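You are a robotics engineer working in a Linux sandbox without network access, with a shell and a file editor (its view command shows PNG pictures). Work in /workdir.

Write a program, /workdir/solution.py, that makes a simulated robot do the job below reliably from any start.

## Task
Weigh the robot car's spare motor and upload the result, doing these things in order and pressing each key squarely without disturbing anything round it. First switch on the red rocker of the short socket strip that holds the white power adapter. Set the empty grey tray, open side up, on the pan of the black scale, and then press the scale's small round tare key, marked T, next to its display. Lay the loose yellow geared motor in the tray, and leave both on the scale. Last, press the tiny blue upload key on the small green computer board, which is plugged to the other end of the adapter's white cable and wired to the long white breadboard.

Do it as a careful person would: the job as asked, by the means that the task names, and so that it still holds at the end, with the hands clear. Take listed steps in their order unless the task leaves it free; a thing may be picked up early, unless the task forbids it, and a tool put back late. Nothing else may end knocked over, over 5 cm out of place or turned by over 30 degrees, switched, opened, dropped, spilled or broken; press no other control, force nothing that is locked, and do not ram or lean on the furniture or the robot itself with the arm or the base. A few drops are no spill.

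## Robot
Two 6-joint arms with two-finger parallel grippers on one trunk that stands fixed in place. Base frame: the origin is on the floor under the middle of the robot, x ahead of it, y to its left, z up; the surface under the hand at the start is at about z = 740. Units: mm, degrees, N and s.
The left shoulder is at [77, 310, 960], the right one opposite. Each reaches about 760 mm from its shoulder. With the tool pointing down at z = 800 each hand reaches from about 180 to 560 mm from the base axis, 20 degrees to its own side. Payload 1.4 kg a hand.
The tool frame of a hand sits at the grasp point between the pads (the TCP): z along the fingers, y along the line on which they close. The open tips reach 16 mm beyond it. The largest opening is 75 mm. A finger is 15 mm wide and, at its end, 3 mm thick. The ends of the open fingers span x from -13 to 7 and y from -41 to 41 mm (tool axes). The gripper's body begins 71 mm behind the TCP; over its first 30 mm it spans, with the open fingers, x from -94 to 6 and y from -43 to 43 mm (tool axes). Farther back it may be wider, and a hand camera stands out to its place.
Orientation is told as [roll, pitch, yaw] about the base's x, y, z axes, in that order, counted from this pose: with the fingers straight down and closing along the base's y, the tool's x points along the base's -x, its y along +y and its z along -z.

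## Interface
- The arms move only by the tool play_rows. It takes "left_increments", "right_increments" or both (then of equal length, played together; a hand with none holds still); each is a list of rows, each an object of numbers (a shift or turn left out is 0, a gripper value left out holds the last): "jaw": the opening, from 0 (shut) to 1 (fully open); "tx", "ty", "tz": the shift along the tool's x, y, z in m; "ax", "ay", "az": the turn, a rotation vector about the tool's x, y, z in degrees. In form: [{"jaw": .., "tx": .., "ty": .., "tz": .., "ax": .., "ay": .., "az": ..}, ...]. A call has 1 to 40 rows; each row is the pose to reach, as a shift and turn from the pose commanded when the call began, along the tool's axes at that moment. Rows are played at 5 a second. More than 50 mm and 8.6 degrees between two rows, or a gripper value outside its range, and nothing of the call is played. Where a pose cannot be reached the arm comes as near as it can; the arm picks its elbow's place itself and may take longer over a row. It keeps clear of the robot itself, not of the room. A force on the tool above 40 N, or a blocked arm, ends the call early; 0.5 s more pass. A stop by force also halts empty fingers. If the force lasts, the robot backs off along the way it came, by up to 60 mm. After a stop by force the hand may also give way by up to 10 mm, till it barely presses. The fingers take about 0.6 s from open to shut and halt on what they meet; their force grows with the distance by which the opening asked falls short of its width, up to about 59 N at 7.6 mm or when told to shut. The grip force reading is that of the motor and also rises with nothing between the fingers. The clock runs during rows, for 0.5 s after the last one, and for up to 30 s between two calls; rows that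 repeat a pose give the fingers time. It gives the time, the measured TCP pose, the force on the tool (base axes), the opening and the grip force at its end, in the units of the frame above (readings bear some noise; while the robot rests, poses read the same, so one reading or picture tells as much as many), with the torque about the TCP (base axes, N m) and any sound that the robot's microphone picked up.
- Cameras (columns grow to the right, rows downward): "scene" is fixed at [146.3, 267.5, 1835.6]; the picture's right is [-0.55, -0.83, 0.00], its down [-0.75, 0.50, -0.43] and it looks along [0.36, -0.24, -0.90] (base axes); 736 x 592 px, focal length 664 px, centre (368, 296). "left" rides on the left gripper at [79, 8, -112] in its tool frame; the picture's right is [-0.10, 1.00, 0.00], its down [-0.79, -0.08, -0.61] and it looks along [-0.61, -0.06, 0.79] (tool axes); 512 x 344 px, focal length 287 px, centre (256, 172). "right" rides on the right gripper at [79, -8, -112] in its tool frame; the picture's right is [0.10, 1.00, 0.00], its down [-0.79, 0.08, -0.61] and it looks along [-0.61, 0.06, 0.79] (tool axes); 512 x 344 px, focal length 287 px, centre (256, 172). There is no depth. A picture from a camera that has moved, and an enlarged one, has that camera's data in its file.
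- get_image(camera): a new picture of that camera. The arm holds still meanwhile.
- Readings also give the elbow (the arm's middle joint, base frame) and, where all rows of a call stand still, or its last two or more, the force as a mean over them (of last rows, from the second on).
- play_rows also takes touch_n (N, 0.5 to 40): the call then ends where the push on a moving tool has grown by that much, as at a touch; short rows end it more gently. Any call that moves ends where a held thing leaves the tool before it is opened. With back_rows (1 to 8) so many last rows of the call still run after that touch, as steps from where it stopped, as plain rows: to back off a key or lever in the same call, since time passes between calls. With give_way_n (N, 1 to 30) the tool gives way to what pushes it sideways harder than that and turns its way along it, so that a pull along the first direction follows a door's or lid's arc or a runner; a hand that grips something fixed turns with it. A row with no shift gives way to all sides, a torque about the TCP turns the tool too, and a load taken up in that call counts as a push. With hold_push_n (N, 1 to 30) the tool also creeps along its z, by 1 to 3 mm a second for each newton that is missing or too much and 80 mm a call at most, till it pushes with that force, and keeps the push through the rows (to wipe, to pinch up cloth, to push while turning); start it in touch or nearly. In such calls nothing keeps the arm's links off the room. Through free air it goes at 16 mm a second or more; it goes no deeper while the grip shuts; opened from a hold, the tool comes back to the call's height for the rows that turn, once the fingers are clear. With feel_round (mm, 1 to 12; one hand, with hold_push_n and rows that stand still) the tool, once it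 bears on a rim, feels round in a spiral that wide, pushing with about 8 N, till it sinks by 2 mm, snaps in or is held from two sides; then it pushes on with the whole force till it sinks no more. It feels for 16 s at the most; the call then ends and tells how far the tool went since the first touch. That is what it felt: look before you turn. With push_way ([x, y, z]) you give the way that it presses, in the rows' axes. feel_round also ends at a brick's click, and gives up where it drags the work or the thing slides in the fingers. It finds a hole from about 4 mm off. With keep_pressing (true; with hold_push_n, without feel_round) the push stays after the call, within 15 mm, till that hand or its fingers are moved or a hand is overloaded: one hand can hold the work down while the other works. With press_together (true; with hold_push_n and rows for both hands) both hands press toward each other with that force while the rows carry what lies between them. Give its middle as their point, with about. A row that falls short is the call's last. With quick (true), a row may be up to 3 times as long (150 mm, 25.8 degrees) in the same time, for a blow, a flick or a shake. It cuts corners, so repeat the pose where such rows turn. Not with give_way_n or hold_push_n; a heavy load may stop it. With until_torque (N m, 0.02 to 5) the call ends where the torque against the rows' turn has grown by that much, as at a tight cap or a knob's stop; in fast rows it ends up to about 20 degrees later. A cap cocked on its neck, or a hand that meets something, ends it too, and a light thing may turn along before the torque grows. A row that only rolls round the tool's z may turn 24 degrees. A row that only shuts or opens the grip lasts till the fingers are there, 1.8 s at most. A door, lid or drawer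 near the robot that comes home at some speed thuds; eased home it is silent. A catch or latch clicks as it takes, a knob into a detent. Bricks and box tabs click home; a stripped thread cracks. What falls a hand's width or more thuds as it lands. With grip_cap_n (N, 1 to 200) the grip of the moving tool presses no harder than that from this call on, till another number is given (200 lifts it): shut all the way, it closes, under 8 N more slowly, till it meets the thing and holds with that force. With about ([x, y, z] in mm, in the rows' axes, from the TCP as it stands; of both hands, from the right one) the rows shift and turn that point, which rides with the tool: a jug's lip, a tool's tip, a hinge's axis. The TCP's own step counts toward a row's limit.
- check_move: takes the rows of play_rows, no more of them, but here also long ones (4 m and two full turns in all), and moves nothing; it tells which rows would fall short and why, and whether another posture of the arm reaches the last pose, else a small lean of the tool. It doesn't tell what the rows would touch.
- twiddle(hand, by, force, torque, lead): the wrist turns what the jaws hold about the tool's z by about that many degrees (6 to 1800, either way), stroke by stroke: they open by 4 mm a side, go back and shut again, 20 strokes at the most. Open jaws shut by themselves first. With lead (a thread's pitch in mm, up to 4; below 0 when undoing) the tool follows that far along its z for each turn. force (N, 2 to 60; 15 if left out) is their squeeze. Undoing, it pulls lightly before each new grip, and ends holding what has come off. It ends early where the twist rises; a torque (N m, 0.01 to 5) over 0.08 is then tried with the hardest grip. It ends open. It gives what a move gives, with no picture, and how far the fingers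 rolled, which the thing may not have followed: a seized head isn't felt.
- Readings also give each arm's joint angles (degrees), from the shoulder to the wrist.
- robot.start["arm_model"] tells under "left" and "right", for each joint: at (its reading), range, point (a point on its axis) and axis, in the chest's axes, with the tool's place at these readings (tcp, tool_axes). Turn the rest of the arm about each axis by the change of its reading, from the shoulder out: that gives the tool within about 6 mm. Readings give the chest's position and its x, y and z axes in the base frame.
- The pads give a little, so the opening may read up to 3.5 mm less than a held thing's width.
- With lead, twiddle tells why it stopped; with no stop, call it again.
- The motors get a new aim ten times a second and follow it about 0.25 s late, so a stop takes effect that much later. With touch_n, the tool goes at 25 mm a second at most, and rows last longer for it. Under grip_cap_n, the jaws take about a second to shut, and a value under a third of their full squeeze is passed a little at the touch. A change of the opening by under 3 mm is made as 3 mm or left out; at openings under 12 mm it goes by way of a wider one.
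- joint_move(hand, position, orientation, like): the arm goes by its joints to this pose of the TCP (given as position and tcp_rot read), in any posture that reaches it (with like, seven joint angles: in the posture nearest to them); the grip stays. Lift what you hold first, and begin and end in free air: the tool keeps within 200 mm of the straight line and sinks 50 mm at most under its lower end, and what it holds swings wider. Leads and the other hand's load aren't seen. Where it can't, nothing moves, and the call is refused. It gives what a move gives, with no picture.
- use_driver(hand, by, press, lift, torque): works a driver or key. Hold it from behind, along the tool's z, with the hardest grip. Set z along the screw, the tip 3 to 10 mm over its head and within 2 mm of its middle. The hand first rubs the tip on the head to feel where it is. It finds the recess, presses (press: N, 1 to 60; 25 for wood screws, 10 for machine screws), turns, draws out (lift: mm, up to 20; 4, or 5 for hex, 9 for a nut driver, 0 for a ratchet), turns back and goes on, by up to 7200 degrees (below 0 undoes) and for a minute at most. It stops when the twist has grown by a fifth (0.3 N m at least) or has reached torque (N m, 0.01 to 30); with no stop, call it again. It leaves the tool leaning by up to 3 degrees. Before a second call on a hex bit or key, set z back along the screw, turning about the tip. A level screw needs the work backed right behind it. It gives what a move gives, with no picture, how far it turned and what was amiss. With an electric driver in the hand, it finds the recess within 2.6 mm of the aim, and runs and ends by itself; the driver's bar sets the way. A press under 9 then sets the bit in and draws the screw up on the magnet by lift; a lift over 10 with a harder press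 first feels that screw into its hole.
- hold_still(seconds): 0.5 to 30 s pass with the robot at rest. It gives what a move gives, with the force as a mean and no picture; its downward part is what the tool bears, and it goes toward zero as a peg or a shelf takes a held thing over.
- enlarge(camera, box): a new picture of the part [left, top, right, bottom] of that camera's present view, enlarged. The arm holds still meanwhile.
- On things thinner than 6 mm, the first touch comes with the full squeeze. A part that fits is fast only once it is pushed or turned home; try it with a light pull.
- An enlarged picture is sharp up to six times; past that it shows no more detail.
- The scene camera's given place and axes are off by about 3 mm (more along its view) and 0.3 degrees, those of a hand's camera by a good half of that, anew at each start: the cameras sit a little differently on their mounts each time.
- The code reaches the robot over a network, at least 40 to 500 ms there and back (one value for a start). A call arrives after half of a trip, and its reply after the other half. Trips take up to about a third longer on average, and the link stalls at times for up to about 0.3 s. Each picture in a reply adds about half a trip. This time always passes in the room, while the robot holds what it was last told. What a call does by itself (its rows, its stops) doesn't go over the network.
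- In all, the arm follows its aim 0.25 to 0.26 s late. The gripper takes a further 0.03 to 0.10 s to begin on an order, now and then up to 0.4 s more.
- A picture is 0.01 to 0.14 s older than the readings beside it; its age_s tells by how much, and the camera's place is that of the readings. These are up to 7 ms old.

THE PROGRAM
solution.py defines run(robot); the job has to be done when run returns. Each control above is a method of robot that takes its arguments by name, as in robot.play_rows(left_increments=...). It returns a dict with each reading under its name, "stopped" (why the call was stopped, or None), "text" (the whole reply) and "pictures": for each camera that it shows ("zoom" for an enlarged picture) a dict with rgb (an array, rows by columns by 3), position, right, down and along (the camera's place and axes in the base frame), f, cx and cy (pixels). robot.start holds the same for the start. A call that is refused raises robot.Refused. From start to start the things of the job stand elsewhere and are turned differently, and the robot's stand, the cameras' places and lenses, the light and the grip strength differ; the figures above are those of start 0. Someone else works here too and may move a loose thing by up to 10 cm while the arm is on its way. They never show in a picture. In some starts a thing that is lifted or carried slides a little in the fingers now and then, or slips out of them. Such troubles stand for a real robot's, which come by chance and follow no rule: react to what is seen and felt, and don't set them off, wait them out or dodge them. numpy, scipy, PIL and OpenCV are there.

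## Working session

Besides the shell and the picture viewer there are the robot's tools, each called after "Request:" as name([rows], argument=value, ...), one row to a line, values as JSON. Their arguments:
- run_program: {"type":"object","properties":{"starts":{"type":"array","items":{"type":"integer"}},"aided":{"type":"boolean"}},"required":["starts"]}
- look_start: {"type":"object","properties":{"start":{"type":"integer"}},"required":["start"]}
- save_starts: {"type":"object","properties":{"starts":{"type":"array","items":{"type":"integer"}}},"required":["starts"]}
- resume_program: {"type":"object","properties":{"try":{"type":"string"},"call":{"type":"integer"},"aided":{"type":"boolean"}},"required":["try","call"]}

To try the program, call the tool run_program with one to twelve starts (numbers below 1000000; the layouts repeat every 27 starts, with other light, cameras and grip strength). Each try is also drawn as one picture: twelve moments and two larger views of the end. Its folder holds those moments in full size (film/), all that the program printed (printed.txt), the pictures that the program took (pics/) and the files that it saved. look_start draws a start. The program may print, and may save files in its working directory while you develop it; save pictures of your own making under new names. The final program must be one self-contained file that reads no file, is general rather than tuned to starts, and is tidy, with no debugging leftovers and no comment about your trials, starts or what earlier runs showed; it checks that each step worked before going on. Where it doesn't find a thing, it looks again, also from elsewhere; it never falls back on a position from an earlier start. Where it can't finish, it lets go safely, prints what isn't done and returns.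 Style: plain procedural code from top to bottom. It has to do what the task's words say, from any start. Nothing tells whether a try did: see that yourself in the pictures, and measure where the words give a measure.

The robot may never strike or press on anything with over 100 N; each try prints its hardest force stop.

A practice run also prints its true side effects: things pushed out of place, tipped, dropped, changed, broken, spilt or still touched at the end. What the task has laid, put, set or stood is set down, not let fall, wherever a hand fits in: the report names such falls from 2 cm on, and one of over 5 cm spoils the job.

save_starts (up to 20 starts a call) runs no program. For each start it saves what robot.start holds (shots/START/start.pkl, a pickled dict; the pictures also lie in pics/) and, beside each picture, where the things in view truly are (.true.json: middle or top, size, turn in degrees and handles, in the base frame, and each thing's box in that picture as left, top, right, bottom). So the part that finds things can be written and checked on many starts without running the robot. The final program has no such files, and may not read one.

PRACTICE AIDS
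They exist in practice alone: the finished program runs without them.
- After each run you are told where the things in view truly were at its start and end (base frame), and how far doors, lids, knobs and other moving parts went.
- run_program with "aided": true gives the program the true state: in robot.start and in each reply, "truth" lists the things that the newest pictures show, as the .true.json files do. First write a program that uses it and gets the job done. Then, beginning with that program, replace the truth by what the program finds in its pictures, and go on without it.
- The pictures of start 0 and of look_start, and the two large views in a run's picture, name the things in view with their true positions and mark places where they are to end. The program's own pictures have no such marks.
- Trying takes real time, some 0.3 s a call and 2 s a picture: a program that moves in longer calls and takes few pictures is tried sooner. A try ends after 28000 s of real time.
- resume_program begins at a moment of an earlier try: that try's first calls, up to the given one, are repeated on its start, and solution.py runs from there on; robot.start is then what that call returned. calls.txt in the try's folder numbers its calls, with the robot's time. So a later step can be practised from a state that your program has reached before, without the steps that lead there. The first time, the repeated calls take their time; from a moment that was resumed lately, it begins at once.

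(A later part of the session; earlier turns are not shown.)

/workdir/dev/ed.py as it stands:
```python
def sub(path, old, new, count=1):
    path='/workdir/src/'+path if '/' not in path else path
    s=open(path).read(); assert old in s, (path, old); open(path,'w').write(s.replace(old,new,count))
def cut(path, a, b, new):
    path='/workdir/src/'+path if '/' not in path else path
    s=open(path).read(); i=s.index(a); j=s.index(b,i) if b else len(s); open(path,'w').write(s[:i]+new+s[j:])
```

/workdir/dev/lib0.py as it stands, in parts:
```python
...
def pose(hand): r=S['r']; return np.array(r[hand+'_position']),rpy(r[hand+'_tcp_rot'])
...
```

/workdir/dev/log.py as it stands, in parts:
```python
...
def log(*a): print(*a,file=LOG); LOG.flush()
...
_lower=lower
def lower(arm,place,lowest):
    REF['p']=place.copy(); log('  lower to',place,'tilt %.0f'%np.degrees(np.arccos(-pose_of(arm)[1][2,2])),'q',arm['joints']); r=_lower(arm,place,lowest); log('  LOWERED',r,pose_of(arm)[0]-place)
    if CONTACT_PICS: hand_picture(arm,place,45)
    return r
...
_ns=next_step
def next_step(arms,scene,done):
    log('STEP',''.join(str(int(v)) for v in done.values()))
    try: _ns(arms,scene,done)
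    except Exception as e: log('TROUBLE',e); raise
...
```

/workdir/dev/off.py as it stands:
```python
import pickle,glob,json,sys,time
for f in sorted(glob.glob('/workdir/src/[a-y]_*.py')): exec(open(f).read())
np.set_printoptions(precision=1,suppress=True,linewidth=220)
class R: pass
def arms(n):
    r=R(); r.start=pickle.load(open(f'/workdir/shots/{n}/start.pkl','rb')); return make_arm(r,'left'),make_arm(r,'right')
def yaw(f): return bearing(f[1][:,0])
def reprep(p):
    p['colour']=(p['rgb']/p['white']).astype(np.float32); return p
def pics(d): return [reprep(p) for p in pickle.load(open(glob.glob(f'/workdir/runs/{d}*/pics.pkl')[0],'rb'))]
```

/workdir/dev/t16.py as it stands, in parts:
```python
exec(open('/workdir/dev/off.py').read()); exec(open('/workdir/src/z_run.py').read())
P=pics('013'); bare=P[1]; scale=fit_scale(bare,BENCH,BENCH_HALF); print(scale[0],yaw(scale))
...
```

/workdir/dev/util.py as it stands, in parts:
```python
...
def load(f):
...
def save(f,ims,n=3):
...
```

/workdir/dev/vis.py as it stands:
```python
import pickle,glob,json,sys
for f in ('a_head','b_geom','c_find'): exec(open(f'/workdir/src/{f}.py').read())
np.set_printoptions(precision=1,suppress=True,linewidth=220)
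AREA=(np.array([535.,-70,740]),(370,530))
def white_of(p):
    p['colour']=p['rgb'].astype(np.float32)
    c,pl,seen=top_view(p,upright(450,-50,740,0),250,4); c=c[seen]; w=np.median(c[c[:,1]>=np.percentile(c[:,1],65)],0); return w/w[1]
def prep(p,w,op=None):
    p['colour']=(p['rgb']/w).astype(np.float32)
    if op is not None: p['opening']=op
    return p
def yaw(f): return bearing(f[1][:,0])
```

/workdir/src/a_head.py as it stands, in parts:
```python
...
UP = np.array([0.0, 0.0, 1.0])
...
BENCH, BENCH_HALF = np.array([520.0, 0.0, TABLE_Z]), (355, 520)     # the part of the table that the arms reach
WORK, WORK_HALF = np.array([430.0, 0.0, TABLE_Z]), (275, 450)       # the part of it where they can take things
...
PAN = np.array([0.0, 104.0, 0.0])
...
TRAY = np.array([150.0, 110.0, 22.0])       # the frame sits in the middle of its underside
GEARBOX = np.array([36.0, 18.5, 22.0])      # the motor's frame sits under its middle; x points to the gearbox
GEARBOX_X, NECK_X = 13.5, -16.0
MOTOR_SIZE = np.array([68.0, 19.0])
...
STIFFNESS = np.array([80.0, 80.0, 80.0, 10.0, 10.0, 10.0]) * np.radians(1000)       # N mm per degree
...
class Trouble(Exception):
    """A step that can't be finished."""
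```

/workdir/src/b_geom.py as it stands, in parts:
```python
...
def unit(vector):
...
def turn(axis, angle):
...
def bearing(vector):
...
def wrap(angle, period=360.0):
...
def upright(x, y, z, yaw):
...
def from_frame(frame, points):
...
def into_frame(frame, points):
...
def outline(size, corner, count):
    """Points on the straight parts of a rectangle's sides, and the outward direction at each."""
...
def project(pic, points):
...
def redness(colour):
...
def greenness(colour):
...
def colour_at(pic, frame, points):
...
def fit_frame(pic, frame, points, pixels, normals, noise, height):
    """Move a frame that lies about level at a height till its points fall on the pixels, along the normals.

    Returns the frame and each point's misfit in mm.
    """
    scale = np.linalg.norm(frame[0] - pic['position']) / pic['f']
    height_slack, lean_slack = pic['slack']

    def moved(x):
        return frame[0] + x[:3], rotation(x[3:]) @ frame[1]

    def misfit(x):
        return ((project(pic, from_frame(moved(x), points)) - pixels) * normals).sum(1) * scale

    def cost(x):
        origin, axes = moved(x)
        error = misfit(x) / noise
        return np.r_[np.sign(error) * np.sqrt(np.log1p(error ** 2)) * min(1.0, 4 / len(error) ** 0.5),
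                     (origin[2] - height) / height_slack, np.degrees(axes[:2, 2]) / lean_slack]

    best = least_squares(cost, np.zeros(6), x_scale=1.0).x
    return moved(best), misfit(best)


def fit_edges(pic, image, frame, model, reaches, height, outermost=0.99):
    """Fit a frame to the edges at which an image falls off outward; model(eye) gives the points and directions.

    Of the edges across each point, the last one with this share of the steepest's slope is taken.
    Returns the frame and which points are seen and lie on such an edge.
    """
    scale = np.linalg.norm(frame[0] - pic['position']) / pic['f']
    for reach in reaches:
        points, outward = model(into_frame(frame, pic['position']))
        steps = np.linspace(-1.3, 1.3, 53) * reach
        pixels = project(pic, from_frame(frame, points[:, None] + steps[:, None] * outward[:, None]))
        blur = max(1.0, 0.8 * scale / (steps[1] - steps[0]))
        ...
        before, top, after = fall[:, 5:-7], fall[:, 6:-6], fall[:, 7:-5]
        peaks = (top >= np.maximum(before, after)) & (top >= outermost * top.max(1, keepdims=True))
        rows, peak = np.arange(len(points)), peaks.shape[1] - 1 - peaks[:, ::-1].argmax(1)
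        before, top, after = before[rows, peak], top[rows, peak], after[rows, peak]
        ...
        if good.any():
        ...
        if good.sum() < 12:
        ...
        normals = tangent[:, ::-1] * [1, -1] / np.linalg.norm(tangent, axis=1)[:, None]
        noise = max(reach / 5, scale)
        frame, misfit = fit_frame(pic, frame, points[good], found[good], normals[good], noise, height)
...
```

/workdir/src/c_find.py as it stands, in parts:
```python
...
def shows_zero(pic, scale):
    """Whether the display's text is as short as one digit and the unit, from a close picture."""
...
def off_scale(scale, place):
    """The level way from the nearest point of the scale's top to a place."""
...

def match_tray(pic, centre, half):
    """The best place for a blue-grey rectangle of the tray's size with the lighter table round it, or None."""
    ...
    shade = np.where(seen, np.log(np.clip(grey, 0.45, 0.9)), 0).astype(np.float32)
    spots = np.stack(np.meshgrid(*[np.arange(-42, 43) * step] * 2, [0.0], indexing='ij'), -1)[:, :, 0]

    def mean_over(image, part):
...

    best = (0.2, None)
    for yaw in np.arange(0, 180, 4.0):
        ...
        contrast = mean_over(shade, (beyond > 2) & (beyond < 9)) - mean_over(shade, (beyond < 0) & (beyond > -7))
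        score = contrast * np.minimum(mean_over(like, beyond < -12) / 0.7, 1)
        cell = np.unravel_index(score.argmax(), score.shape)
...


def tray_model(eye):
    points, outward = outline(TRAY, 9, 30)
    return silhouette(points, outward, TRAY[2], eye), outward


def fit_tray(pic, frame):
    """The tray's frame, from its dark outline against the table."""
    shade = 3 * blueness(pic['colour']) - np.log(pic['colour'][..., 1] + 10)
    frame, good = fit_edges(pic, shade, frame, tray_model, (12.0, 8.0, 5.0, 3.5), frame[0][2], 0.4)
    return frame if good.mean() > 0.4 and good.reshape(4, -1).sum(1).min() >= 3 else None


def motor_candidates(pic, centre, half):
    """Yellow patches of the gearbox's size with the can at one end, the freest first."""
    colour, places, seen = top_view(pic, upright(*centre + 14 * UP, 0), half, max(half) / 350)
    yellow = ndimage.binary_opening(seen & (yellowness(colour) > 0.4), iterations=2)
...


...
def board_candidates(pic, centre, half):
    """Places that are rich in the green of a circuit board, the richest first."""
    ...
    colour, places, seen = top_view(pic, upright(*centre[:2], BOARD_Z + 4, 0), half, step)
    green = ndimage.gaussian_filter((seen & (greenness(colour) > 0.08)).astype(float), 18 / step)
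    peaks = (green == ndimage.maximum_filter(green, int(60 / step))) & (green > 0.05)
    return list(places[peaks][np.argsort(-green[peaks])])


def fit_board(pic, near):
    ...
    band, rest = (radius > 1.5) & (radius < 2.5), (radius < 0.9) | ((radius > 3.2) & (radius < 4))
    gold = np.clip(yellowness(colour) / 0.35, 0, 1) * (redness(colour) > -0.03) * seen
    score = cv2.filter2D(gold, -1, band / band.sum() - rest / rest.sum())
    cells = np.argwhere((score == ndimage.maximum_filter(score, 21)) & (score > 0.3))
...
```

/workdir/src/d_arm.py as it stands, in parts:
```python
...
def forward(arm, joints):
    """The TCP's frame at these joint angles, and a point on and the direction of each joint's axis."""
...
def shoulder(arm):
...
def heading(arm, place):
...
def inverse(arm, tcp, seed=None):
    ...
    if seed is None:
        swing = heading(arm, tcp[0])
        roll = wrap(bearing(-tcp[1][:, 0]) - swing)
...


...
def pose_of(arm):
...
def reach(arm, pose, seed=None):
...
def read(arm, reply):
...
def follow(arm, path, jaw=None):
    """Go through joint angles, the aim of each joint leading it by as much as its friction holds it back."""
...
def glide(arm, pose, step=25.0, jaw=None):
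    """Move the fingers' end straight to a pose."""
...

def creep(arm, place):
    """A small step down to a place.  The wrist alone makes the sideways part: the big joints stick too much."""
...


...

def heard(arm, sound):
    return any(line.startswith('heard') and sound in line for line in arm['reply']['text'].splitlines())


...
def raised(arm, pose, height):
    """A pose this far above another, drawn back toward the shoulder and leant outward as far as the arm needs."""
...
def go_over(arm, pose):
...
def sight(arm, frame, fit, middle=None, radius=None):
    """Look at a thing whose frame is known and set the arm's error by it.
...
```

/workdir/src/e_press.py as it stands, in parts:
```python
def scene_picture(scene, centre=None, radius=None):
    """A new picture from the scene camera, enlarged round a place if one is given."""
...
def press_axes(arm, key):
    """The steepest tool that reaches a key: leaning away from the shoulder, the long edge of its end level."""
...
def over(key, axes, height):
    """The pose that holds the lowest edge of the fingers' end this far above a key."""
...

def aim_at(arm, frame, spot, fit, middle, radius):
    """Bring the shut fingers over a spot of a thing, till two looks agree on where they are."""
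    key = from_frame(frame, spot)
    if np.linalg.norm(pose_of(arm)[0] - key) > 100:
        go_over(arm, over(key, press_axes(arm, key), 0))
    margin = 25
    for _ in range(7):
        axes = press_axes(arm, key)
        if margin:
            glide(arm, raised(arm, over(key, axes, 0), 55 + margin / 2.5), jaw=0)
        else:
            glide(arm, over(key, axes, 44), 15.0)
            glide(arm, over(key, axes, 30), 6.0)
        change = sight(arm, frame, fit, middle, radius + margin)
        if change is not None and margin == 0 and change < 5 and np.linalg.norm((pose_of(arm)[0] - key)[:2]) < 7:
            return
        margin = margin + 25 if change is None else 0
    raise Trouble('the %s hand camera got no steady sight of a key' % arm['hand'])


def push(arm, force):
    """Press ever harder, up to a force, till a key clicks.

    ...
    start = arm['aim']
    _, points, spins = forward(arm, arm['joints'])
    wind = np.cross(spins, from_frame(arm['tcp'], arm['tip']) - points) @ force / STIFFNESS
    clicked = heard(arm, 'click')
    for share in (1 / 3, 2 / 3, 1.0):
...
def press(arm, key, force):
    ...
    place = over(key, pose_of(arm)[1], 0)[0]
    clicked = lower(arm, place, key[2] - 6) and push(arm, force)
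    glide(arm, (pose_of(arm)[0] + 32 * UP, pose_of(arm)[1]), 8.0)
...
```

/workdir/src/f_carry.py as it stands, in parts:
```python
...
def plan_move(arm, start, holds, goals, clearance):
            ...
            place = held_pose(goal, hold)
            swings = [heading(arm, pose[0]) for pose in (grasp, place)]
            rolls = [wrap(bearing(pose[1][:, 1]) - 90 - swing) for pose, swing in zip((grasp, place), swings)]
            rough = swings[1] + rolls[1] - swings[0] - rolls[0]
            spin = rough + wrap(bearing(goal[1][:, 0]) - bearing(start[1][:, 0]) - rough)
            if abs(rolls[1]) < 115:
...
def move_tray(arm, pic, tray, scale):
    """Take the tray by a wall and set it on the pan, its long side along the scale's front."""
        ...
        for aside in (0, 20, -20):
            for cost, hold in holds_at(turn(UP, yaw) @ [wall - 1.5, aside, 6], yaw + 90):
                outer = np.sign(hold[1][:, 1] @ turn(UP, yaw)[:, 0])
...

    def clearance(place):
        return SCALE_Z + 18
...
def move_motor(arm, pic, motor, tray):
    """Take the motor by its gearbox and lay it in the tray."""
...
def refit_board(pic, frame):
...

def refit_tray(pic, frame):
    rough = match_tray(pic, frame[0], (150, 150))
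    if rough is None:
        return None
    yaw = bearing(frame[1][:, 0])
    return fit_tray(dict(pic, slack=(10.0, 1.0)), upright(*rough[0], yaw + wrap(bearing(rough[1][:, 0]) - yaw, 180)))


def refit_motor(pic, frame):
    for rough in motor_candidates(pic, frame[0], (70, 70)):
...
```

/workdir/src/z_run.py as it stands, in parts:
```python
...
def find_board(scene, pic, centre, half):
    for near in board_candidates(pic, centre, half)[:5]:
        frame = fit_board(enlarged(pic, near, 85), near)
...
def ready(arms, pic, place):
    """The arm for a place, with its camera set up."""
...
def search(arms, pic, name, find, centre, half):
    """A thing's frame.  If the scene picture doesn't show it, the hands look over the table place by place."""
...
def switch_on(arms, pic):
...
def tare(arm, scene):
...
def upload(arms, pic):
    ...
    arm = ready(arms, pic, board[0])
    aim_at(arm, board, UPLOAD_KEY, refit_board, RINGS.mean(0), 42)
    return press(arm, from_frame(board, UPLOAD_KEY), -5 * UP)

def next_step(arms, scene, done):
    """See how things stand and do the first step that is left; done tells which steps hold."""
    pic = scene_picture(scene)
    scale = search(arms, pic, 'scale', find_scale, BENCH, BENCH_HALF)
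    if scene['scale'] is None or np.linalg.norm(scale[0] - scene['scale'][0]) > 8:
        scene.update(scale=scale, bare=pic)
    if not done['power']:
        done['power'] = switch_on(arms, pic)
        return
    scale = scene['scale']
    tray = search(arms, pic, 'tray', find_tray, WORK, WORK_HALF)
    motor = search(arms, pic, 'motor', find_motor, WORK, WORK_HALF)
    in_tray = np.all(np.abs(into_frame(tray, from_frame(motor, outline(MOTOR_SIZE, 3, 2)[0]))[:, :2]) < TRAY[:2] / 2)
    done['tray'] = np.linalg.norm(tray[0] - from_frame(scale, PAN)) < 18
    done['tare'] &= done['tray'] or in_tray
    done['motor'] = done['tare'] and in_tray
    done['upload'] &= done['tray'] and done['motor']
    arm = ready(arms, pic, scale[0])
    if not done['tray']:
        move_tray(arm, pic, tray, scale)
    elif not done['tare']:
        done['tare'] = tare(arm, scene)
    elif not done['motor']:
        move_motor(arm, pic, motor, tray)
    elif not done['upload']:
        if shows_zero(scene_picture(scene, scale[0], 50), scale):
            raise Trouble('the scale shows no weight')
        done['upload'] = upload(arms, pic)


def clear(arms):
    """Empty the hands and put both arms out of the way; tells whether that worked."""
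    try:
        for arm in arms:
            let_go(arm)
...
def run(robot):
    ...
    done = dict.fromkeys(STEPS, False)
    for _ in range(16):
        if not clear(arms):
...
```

View /workdir/dev/a.png

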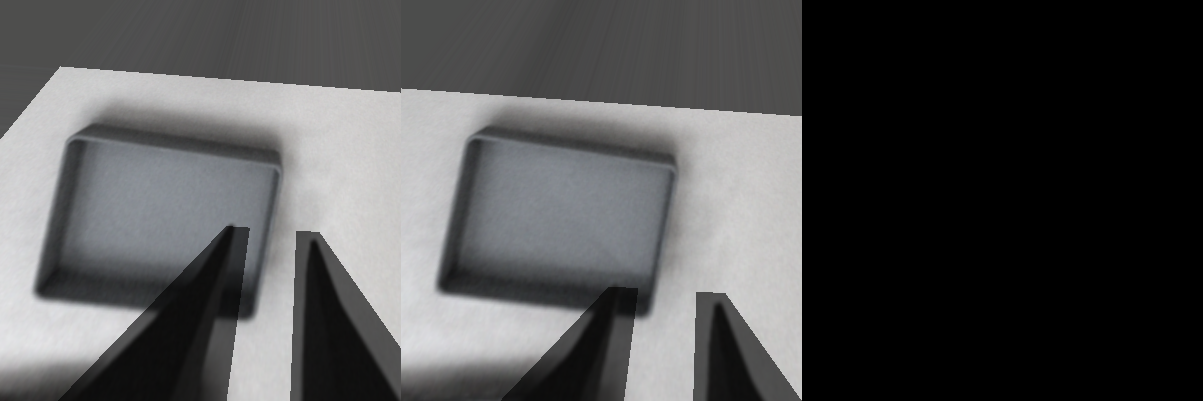

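```bash
cd /workdir; python3 - <<'EOF'
exec(open('/workdir/dev/ed.py').read())
sub('c_find.py','def match_tray(pic, centre, half):','def match_tray(pic, centre, half, yaws=range(0, 180, 4)):')
sub('c_find.py','np.arange(-42, 43) * step','np.arange(-48, 49) * step')
cut('c_find.py','    best = (0.2, None)','        score = contrast','''    best, slant = (0.2, None), (centre - pic['position']) / (pic['position'] - centre)[2]
    for yaw in yaws:
        size = TRAY[:2] + TRAY[2] * np.abs(slant @ turn(UP, yaw))[:2]
        beyond = (np.abs(spots @ turn(UP, yaw))[..., :2] - size / 2).max(-1)
        contrast = mean_over(shade, (beyond > 0) & (beyond < 12)) - mean_over(shade, (beyond < 0) & (beyond > -12))
''')
sub('c_find.py','beyond < -12) / 0.7','beyond < -16) / 0.7')
cut('f_carry.py','def refit_tray','def refit_motor','''def refit_tray(pic, frame):
    rough = match_tray(pic, frame[0], (160, 160), bearing(frame[1][:, 0]) + np.arange(-12, 13, 3))
    return rough and fit_tray(dict(pic, slack=(10.0, 1.0)), rough)


''')
sub('c_find.py'," * (redness(colour) > -0.03) * seen\n"," * (redness(colour) > -0.03)\n")
sub('c_find.py',"    green = ndimage.gaussian_filter((seen & (greenness(colour) > 0.08)).astype(float), 18 / step)\n",
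"    green = seen & (greenness(colour) > 0.07) & (redness(colour) < -0.01)\n    green = ndimage.gaussian_filter(green.astype(float), 18 / step)\n")
sub('c_find.py',"& (green > 0.05)","& (green > 0.02)")
sub('z_run.py',"""    for near in board_candidates(pic, centre, half)[:5]:""","""    for near in [near for near in board_candidates(pic, centre, half) if off_scale(scene['scale'], near).any()][:6]:""")
sub('z_run.py',"RINGS.mean(0), 42)","RINGS.mean(0), 48)")

cut('d_arm.py','def creep','def heard','''def levers(arm, joints):
    """How the fingers' end moves with each joint, in mm a degree."""
    tcp, points, spins = forward(arm, joints)
    return np.radians(np.cross(spins, from_frame(tcp, arm['tip']) - points))


def creep(arm, place, step):
    """A step down the plumb line through a place.  The wrist alone makes the sideways part: the big joints stick."""
    tip, axes = pose_of(arm)
    joints = reach(arm, (tip - step * UP, axes), arm['joints'])
    joints[3:5] += np.linalg.solve(levers(arm, joints)[3:5, :2].T, 0.7 * (place - tip)[:2])
    follow(arm, [(arm['joints'] + joints) / 2, joints])


def swing(arm, place, step):
    """A step down by the shoulder alone, once the wrist has put the fingers' end on the arc that leads to a place.

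    Friction keeps the other joints still, so this is more exact than creeping.
    """
    for nudge in range(8):
        way, ways = place - pose_of(arm)[0], levers(arm, arm['joints'])
        turns = np.linalg.solve(ways[[1, 3, 4]].T, way)
        miss = np.linalg.norm((way - ways[1] * way[2] / ways[1, 2])[:2])
        if way[2] > -4.5 or miss < max(0.5 + 0.05 * nudge, -way[2] / 12):
            break
        follow(arm, [arm['joints'] + np.r_[0, 0, 0, 0.7 * turns[1:], 0]])
    drop = np.eye(6)[1] * -step / ways[1, 2]
    follow(arm, [arm['joints'] + drop / 2, arm['joints'] + drop])


def lower(arm, place, lowest, stepper=creep):
    """Step down toward a place and on, till a thing holds the hand up or clicks (True) or it is at its lowest."""
    short, free_lead = 0.0, arm['aim'] - arm['joints']
    while short < 5.0 and not heard(arm, 'click'):
        height = pose_of(arm)[0][2]
        if height < lowest + 1:
            return False
        step = np.clip((height - place[2]) / 3, 2.0, 6.0)
        stepper(arm, place, step)
        short = max(0.0, short + 0.75 * min(step, 3.0) - (height - pose_of(arm)[0][2]))
        if short == 0:
            free_lead = arm['aim'] - arm['joints']
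    arm['touch'] = arm['joints'] + free_lead
    return True


''')
sub('e_press.py','''    _, points, spins = forward(arm, arm['joints'])
    wind = np.cross(spins, from_frame(arm['tcp'], arm['tip']) - points) @ force / STIFFNESS
''','''    wind = np.degrees(levers(arm, arm['joints'])) @ force / STIFFNESS
''')
sub('e_press.py',"lower(arm, place, key[2] - 6) and","lower(arm, place, key[2] - 6, swing) and")
cut('e_press.py','def aim_at','def push','''def aim_at(arm, frame, spot, fit, middle, radius):
    """Bring the shut fingers over a spot of a thing, till two looks agree on where they are."""
    key = from_frame(frame, spot)
    go_over(arm, over(key, press_axes(arm, key), 0))
    margin = 25
    for _ in range(7):
        axes = press_axes(arm, key)
        hover = key + 9 * unit((key - shoulder(arm)) * [1, 1, 0]) - 4 * axes[:, 0]
        if margin:
            glide(arm, raised(arm, over(hover, axes, 0), 55 + margin / 2.5), jaw=0)
        else:
            glide(arm, over(hover, axes, 44), 15.0)
            glide(arm, over(hover, axes, 29), 6.0)
        change = sight(arm, frame, fit, middle, radius + margin)
        if change is not None and margin == 0 and change < 5 and np.linalg.norm((pose_of(arm)[0] - hover)[:2]) < 8:
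            return
        margin = margin + 25 if change is None else 0
    raise Trouble('the %s hand camera got no steady sight of a key' % arm['hand'])


''')
sub('d_arm.py',"swing = heading(arm, tcp[0])","bend = heading(arm, tcp[0])")
sub('d_arm.py',"bend = heading(arm, tcp[0])\n        roll = wrap(bearing(-tcp[1][:, 0]) - swing)\n        swing_sign, roll_sign = (np.sign(arm['model']['axis'][index][2]) for index in (0, 6))\n        seed = [swing * swing_sign,","pan = heading(arm, tcp[0])\n        roll = wrap(bearing(-tcp[1][:, 0]) - pan)\n        pan_sign, roll_sign = (np.sign(arm['model']['axis'][index][2]) for index in (0, 6))\n        seed = [pan * pan_sign,")
s=open('/workdir/src/f_carry.py').read()
s=s.replace("""            swings = [heading(arm, pose[0]) for pose in (grasp, place)]
            rolls = [wrap(bearing(pose[1][:, 1]) - 90 - swing) for pose, swing in zip((grasp, place), swings)]
            rough = swings[1] + rolls[1] - swings[0] - rolls[0]
""","""            headings = [heading(arm, pose[0]) for pose in (grasp, place)]
            rolls = wrap(np.array([bearing(pose[1][:, 1]) - 90 for pose in (grasp, place)]) - headings)
            rough = headings[1] + rolls[1] - headings[0] - rolls[0]
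""")
open('/workdir/src/f_carry.py','w').write(s)
cut('z_run.py','def next_step','def clear','''def next_step(arms, scene, done):
    """See how things stand and try the first step that doesn't hold, noting in done which do; False if all do."""
    pic = scene_picture(scene)
    scale = search(arms, pic, 'scale', find_scale, BENCH, BENCH_HALF)
    if scene['scale'] is None or np.linalg.norm(scale[0] - scene['scale'][0]) > 8:
        scene.update(scale=scale, bare=pic)
    if not done['power']:
        done['power'] = switch_on(arms, pic)
        return True
    scale = scene['scale']
    tray = search(arms, pic, 'tray', find_tray, WORK, WORK_HALF)
    motor = search(arms, pic, 'motor', find_motor, WORK, WORK_HALF)
    in_tray = np.all(np.abs(into_frame(tray, from_frame(motor, outline(MOTOR_SIZE, 3, 2)[0]))[:, :2]) < TRAY[:2] / 2)
    done['tray'] = np.linalg.norm(tray[0] - from_frame(scale, PAN)) < 18
    done['tare'] &= done['tray'] or in_tray
    done['motor'] = done['tare'] and in_tray
    done['upload'] &= done['tray'] and done['motor']
    if done['upload']:
        return False
    arm = ready(arms, pic, scale[0])
    if not done['tray']:
        move_tray(arm, pic, tray, scale)
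    elif not done['tare']:
        done['tare'] = tare(arm, scene)
    elif not done['motor']:
        move_motor(arm, pic, motor, tray)
    elif shows_zero(scene_picture(scene, scale[0], 50), scale):
        raise Trouble('the scale shows no weight')
    else:
        done['upload'] = upload(arms, pic)
    return True


''')
cut('z_run.py','    for _ in range(16):','    clear(arms)\n    print','''    failures, furthest = 0, -1
    while failures < 6:
        try:
            if clear(arms) and not next_step(arms, scene, done):
                print('The motor is weighed and the result uploaded.')
                return
        except (Trouble, robot.Refused) as trouble:
            print('Trouble:', trouble)
        failures = 0 if sum(done.values()) > furthest else failures + 1
        furthest = max(furthest, sum(done.values()))
''')
s=open('/workdir/dev/log.py').read()
s=s.replace("def lower(arm,place,lowest):","def lower(arm,place,lowest,*a):").replace("_lower(arm,place,lowest)","_lower(arm,place,lowest,*a)").replace("try: _ns(","try: return _ns(")
open('/workdir/dev/log.py','w').write(s)
EOF
cd dev; cat > t19.py <<'EOF'
exec(open('/workdir/dev/off.py').read()); exec(open('/workdir/src/z_run.py').read())
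for d,ii in (('015_start1',(10,11,12)),('015_start2',(10,)),('013',(14,15))):
    P=pics(d)
    for i in ii:
        p=P[i]; f=refit_tray(p,p['frame']); print(d,i,f and (f[0]-p['frame'][0],round(yaw(f)-yaw(p['frame']),1)))
P=pics('015_start2')
for i in (31,32,33,34,35,36):
    p=P[i]; f=refit_board(p,p['frame']); print(i,f and (f[0]-p['frame'][0],round(yaw(f)-yaw(p['frame']),1)))
print(np.array(board_candidates(P[23],BENCH,BENCH_HALF)))
EOF
python3 t19.py; cat t8.py
```

```text
015_start1 10 (array([ -5.7, -18.7,   8.2]), np.float64(-2.0))
015_start1 11 (array([  8.2, -23.8,   6.9]), np.float64(-1.8))
015_start1 12 (array([  7.9, -25.8,   6.8]), np.float64(-1.8))
015_start2 10 (array([-5.4, -0.8, -2. ]), np.float64(2.2))
013 14 (array([-8.1, -9.7,  0.2]), np.float64(1.6))
013 15 (array([ 1. , -1. ,  1.3]), np.float64(0.4))
31 (array([ 0.8, -3.6,  0.2]), np.float64(-0.5))
32 (array([ 0.2,  3.6, -1.2]), np.float64(0.6))
33 (array([-0.1,  3.6,  0.6]), np.float64(0.2))
34 (array([ 0.3, -0. , -2.4]), np.float64(0.0))
35 (array([ 0.3, -1.1,  0.6]), np.float64(-0.2))
36 (array([-0.1,  0.8, -2.8]), np.float64(0.3))
[[ 543. -160.  748.]
 [ 713. -264.  748.]
 [ 745. -498.  748.]]
from vis import *
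import time
for n in map(int,sys.argv[1:]):
    p=pickle.load(open(f'../shots/{n}/start.pkl','rb'))['pictures']['scene']; prep(p,white_of(p)); t0=time.time()
    T={t['name']:t for c in ('scene','right','left') for t in json.load(open(f'../shots/{n}/pics/000_{c}.true.json'))['things']}
    tare=np.array(T['kitchen scale tare button']['centre'])
    r=rocker_candidates(p,*AREA); s=fit_scale(p,*AREA); tr=match_tray(p,*AREA); sc=p['score']; m=motor_candidates(p,*AREA); b=board_candidates(p,*AREA)
    tf=tr and fit_tray(p,tr)
    e=lambda f,k:(f[0]-T[k]['centre'])[:2]
    print(n,'scale',s and ((from_frame(s,TARE_KEY)-tare)[:2],round(yaw(s),1)),'tray %.2f'%sc,tr and (e(tr,'grey recycling tray'),round(wrap(yaw(tr)-T['grey recycling tray']['yaw'],180))),tf and (e(tf,'grey recycling tray'),round(wrap(yaw(tf)-T['grey recycling tray']['yaw'],180))),
      '%.1f'%(time.time()-t0))
```

```bash
cd /workdir/dev; cat > t20.py <<'EOF'
exec(open('/workdir/dev/off.py').read())
from util import save
P=pics('015_start1'); ims=[]
for i in (10,11,12):
    p=P[i]; fr=p['frame']; rough=match_tray(p,fr[0],(160,160),yaw(fr)+np.arange(-12,13,3)); f=refit_tray(p,fr); print(rough[0],yaw(rough),f[0],yaw(f))
    im=cv2.resize(p['rgb'],None,fx=2,fy=2,interpolation=cv2.INTER_CUBIC)
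    for F,col in ((rough,(255,0,0)),(f,(0,255,0))):
        for q in project(p,from_frame(F,tray_model(into_frame(F,p['position']))[0])): cv2.circle(im,(int(2*q[0]),int(2*q[1])),1,col,-1)
    ims.append(im[:420,60:640])
save('a.png',ims,3)
EOF
python3 t20.py
```

```text
[345. -15. 740.] 80.0 [336.8 -11.2 748.2] 77.95956591097196
[352.5 -17.5 740. ] 89.0 [350.7 -16.3 746.9] 78.23602814560604
[355.  -22.5 740. ] 83.0 [350.4 -18.3 746.8] 78.18215183670891
```

View /workdir/dev/a.png

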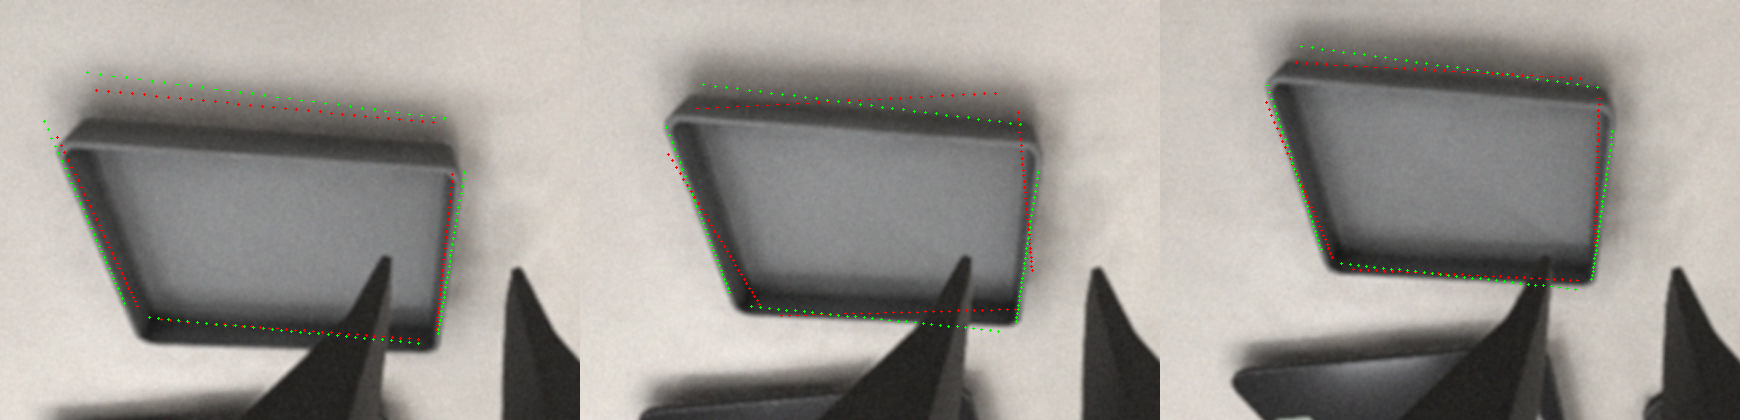

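```bash
cd /workdir; python3 - <<'EOF'
exec(open('/workdir/dev/ed.py').read())
cut('c_find.py','def tray_model','def motor_candidates','''def tray_model(eye):
    """The rim's outer edge.  It is darker than the table behind it, but lighter than a wall that faces the eye."""
    points, outward = outline(TRAY, 9, 30)
    facing = ((eye - points) * outward).sum(1) > 0.2 * eye[2]
    return points + (TRAY[2] - 0.5) * UP, np.where(facing[:, None], -outward, outward)


def fit_tray(pic, frame):
    """The tray's frame, from the edge of its rim."""
    shade = -np.log(pic['colour'][..., 1] + 10)
    frame, good = fit_edges(pic, shade, frame, tray_model, (22.0, 14.0, 8.0, 5.0, 3.5), frame[0][2])
    return frame if good.mean() > 0.5 and good.reshape(4, -1).sum(1).min() >= 3 else None


''')
sub('f_carry.py',"slack=(10.0, 1.0)","slack=(15.0, 4.0)")
EOF
grep -n "tray" dev/t11.py | head; sed -n 1,14p dev/t11.py
```

```text
15:        p=[e for e in D if e['hand']==h and e['tag'] in('sw','tray')][0]['pic']; c=p['rgb'][:130].reshape(-1,3).astype(float); g=c[:,1]; w=np.median(c[(g>np.percentile(g,50))&(g<np.percentile(g,90))],0); W[h]=w/w[1]
28:        if which=='tray' and tag=='tray':
29:            t=T['grey recycling tray']; g=match_tray(p,t['centre'],(70+80,70+80)); f=g and fit_tray(p,g); print(n,tag,g and g[0]-t['centre'],f and (f[0]-t['centre']+[0,0,11],round(wrap(yaw(f)-t['yaw'],180),1),tilt(f)),'%.1f'%(time.time()-t0))
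30:            draw(p,f,tray_model(into_frame(f,p['position']))[0] if f else 0,ims)
from vis import *
from util import save
import time
def tilt(f): return np.degrees(f[1][:2,2])
def draw(p,f,pts,ims,col=(255,0,255)):
    im=p['rgb'].copy()
    if f is not None:
        for u in project(p,from_frame(f,pts)): cv2.circle(im,(int((u[0]-.5)*16),int((u[1]-.5)*16)),16,col,-1,cv2.LINE_AA,4)
    ims.append(im)
which=sys.argv[1]; ims=[]
for n in (0,9,11,13,25,28):
    d=pickle.load(open(f'../runs/007_start{n}/data.pkl','rb')); T=d['T']; D=d['D']
    w0=white_of(D[0]['pic']); W={}
    for h in ('left','right'):
```

```bash
cd /workdir/dev; sed -n 16,21p t11.py; cat > t21.py <<'EOF'
exec(open('/workdir/dev/off.py').read())
from util import save
views=[]
for n in (0,9,11,13,25,28):
    d=pickle.load(open(f'../runs/007_start{n}/data.pkl','rb')); T=d['T']['grey recycling tray']
    for e in d['D']:
        if e['tag']=='tray':
            p=dict(e['pic']); c=p['rgb'][:130].reshape(-1,3).astype(float); g=c[:,1]; w=np.median(c[(g>np.percentile(g,50))&(g<np.percentile(g,90))],0)
            p.update(white=w/w[1],opening=e.get('opening',75),frame=upright(*T['centre'][:2],740,T['yaw'])); views.append((n,reprep(p)))
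for d,ii in (('015_start1',(10,11,12)),('015_start2',(10,)),('013',(14,15))):
    P=pics(d); views+=[(d,P[i]) for i in ii]
ims=[]
for n,p in views:
    fr=p['frame']; f=refit_tray(p,fr); print(n,f and (f[0]-fr[0],round(wrap(yaw(f)-yaw(fr)),1),np.degrees(f[1][:2,2])))
    im=p['rgb'].copy()
    if f:
        for q in project(p,from_frame(f,tray_model(into_frame(f,p['position']))[0])): cv2.circle(im,(int((q[0]-.5)*16),int((q[1]-.5)*16)),12,(0,255,0),-1,cv2.LINE_AA,4)
    ims.append(im[:230,40:440])
save('a.png',ims,4)
EOF
python3 t21.py
```

```text
    tare=np.array(T['kitchen scale tare button']['centre']); sw=np.array(T['short socket rail switch']['centre'])
    for e in D:
        p=prep(e['pic'],W.get(e['hand'],w0),e['open']); tag=e['tag']; t0=time.time()
        if which=='sw' and tag in('sw_z','s_sw'):
            f,on=fit_rocker(p,sw); print(n,tag,f and (f[0]-sw,round(yaw(f),1),tilt(f),on),'%.1f'%(time.time()-t0)); 
            if tag=='sw_z': draw(p,f,np.vstack([outline(BEZEL,0,8)[0],ROCKER_SPOT]),ims)
0 (array([-8.6, 21.8, -8.5]), np.float64(6.3), array([ 0.9, -3.9]))
0 (array([-8.5, 19.8, -5.4]), np.float64(6.3), array([ 1. , -3.8]))
9 (array([ -3.5, -23.2, -13.5]), np.float64(-2.8), array([ 0.4, -0.2]))
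9 (array([ -3.5, -20.2, -12.5]), np.float64(-2.8), array([1.1, 0.9]))
11 (array([  0.4,   0.1, -15.3]), np.float64(3.8), array([ 1.1, -0.8]))
11 (array([  2.8,   1.2, -12.2]), np.float64(3.7), array([ 1. , -0.3]))
13 (array([ -2.7,   7.5, -16.4]), np.float64(1.4), array([ 0.2, -2. ]))
13 (array([ -1.9,   7.3, -13.2]), np.float64(1.1), array([ 0. , -1.5]))
25 (array([ 2.7, -2.3, -9.8]), np.float64(-2.6), array([-5.3,  0.6]))
25 (array([ 0.7, -1. , -8.7]), np.float64(-2.7), array([-4.7,  0.7]))
28 None
28 (array([  3.5, -21.3, -14.7]), np.float64(1.5), array([3.8, 3.3]))
015_start1 (array([ 11.4, -24.5,   2.6]), np.float64(-1.0), array([-2.1,  4.2]))
015_start1 (array([ 12.1, -26. ,   2. ]), np.float64(-0.9), array([-2.2,  4. ]))
015_start1 (array([ 12.8, -28.4,   1.6]), np.float64(-0.6), array([-2.2,  3.7]))
015_start2 (array([-5.3,  0.5, -7.4]), np.float64(2.9), array([1.6, 1.1]))
013 (array([-15.8,  -6.9,  -7.4]), np.float64(1.5), array([ 1.9, -2.3]))
013 (array([-6. ,  2.2, -6.3]), np.float64(0.2), array([ 2.2, -2.2]))
```

View /workdir/dev/a.png

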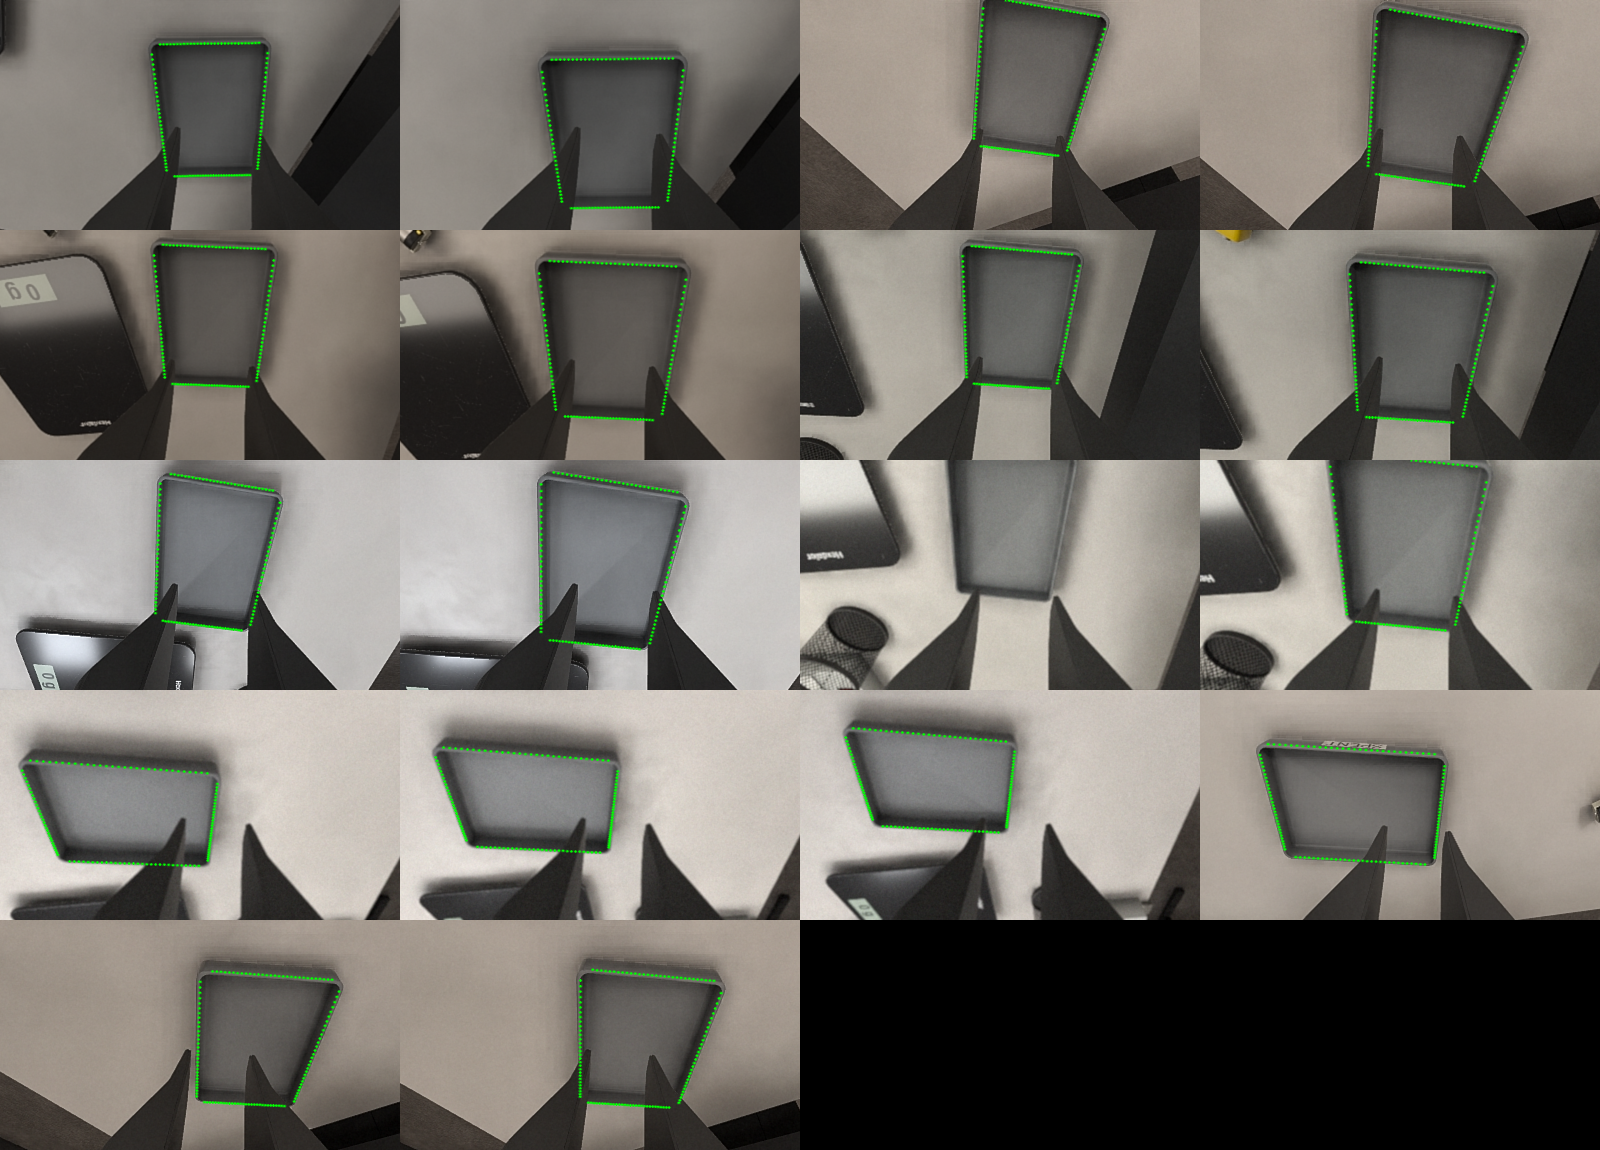

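```bash
cd /workdir; python3 - <<'EOF'
exec(open('/workdir/dev/ed.py').read())
cut('c_find.py','def tray_model','def motor_candidates','''def tray_model(eye):
    points, outward = outline(TRAY - 2 * WALL, 9, 30)
    return points + TRAY[2] * UP, outward


def fit_tray(pic, frame):
    """The tray's frame, from the edge between its shaded inside and its lighter rim."""
    floor = np.percentile(colour_at(pic, frame, outline(TRAY / 3, 0, 9)[0])[:, 1], 70)
    shade = -np.log(np.minimum(pic['colour'][..., 1], 0.8 * floor) + 10)
    frame, good = fit_edges(pic, shade, frame, tray_model, (22.0, 14.0, 8.0, 5.0, 3.5), frame[0][2])
    return frame if good.mean() > 0.5 and good.reshape(4, -1).sum(1).min() >= 3 else None


''')
sub('a_head.py',"GEARBOX = ","WALL = 3.0\nGEARBOX = ")
sub('f_carry.py',"wall - 1.5","wall - WALL / 2")
# outermost is no longer needed
cut('b_geom.py','def fit_edges','    scale = np.linalg.norm(frame[0] - pic[\'position\']) / pic[\'f\']\n    for reach','''def fit_edges(pic, image, frame, model, reaches, height):
    """Fit a frame to the edges at which an image falls off outward; model(eye) gives the points and directions.

    Returns the frame and which points are seen and lie on such an edge.
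    """
''')
sub('b_geom.py',"(top >= outermost * top.max(1, keepdims=True))","(top >= top.max(1, keepdims=True))")
sub('b_geom.py',"peaks.shape[1] - 1 - peaks[:, ::-1].argmax(1)","peaks.argmax(1)")
s=open('/workdir/src/b_geom.py').read()
s=s.replace("reaches","spans").replace("for reach in","for span in").replace("* reach","* span").replace("max(reach /","max(span /")
open('/workdir/src/b_geom.py','w').write(s)
EOF
cd dev; python3 t21.py
```

```text
0 (array([-5.5, 15.2,  3.9]), np.float64(6.2), array([ 0.4, -2. ]))
0 (array([-5.3, 13.6,  3.8]), np.float64(6.1), array([ 0. , -2.4]))
9 (array([  1.4, -26. ,  -1.5]), np.float64(-2.6), array([0.6, 2.8]))
9 (array([  1.6, -22.9,  -2.8]), np.float64(-2.6), array([0.2, 2.8]))
11 (array([-0.2, -6.1, -2.5]), np.float64(3.9), array([1.2, 1.2]))
11 (array([ 1.9, -5. , -2.4]), np.float64(3.8), array([1.4, 1.5]))
13 (array([-2.4,  0.7, -3.3]), np.float64(1.4), array([0.3, 0.3]))
13 (array([-1.7,  0.7, -3.3]), np.float64(1.2), array([0.5, 0.4]))
25 (array([-3.4, -2.7,  2.9]), np.float64(-2.8), array([-3.7,  1.2]))
25 (array([-5.2, -1. ,  1.8]), np.float64(-2.7), array([-3.3,  0.5]))
28 None
28 None
015_start1 (array([ -3.1, -17.3,  13.7]), np.float64(2.1), array([-7.9,  0.3]))
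015_start1 (array([ -1.7, -18.9,  13.9]), np.float64(1.7), array([-7.6,  0.4]))
015_start1 (array([  0.6, -21.7,  14.3]), np.float64(1.7), array([-7.9,  0.4]))
015_start2 (array([-2.6, -1.8, -0.7]), np.float64(2.3), array([-0. ,  0.1]))
013 (array([-9.8, -9.7,  0.3]), np.float64(2.2), array([1.5, 0.1]))
013 (array([-0.1, -1.2,  1.6]), np.float64(0.8), array([1.4, 0. ]))
```

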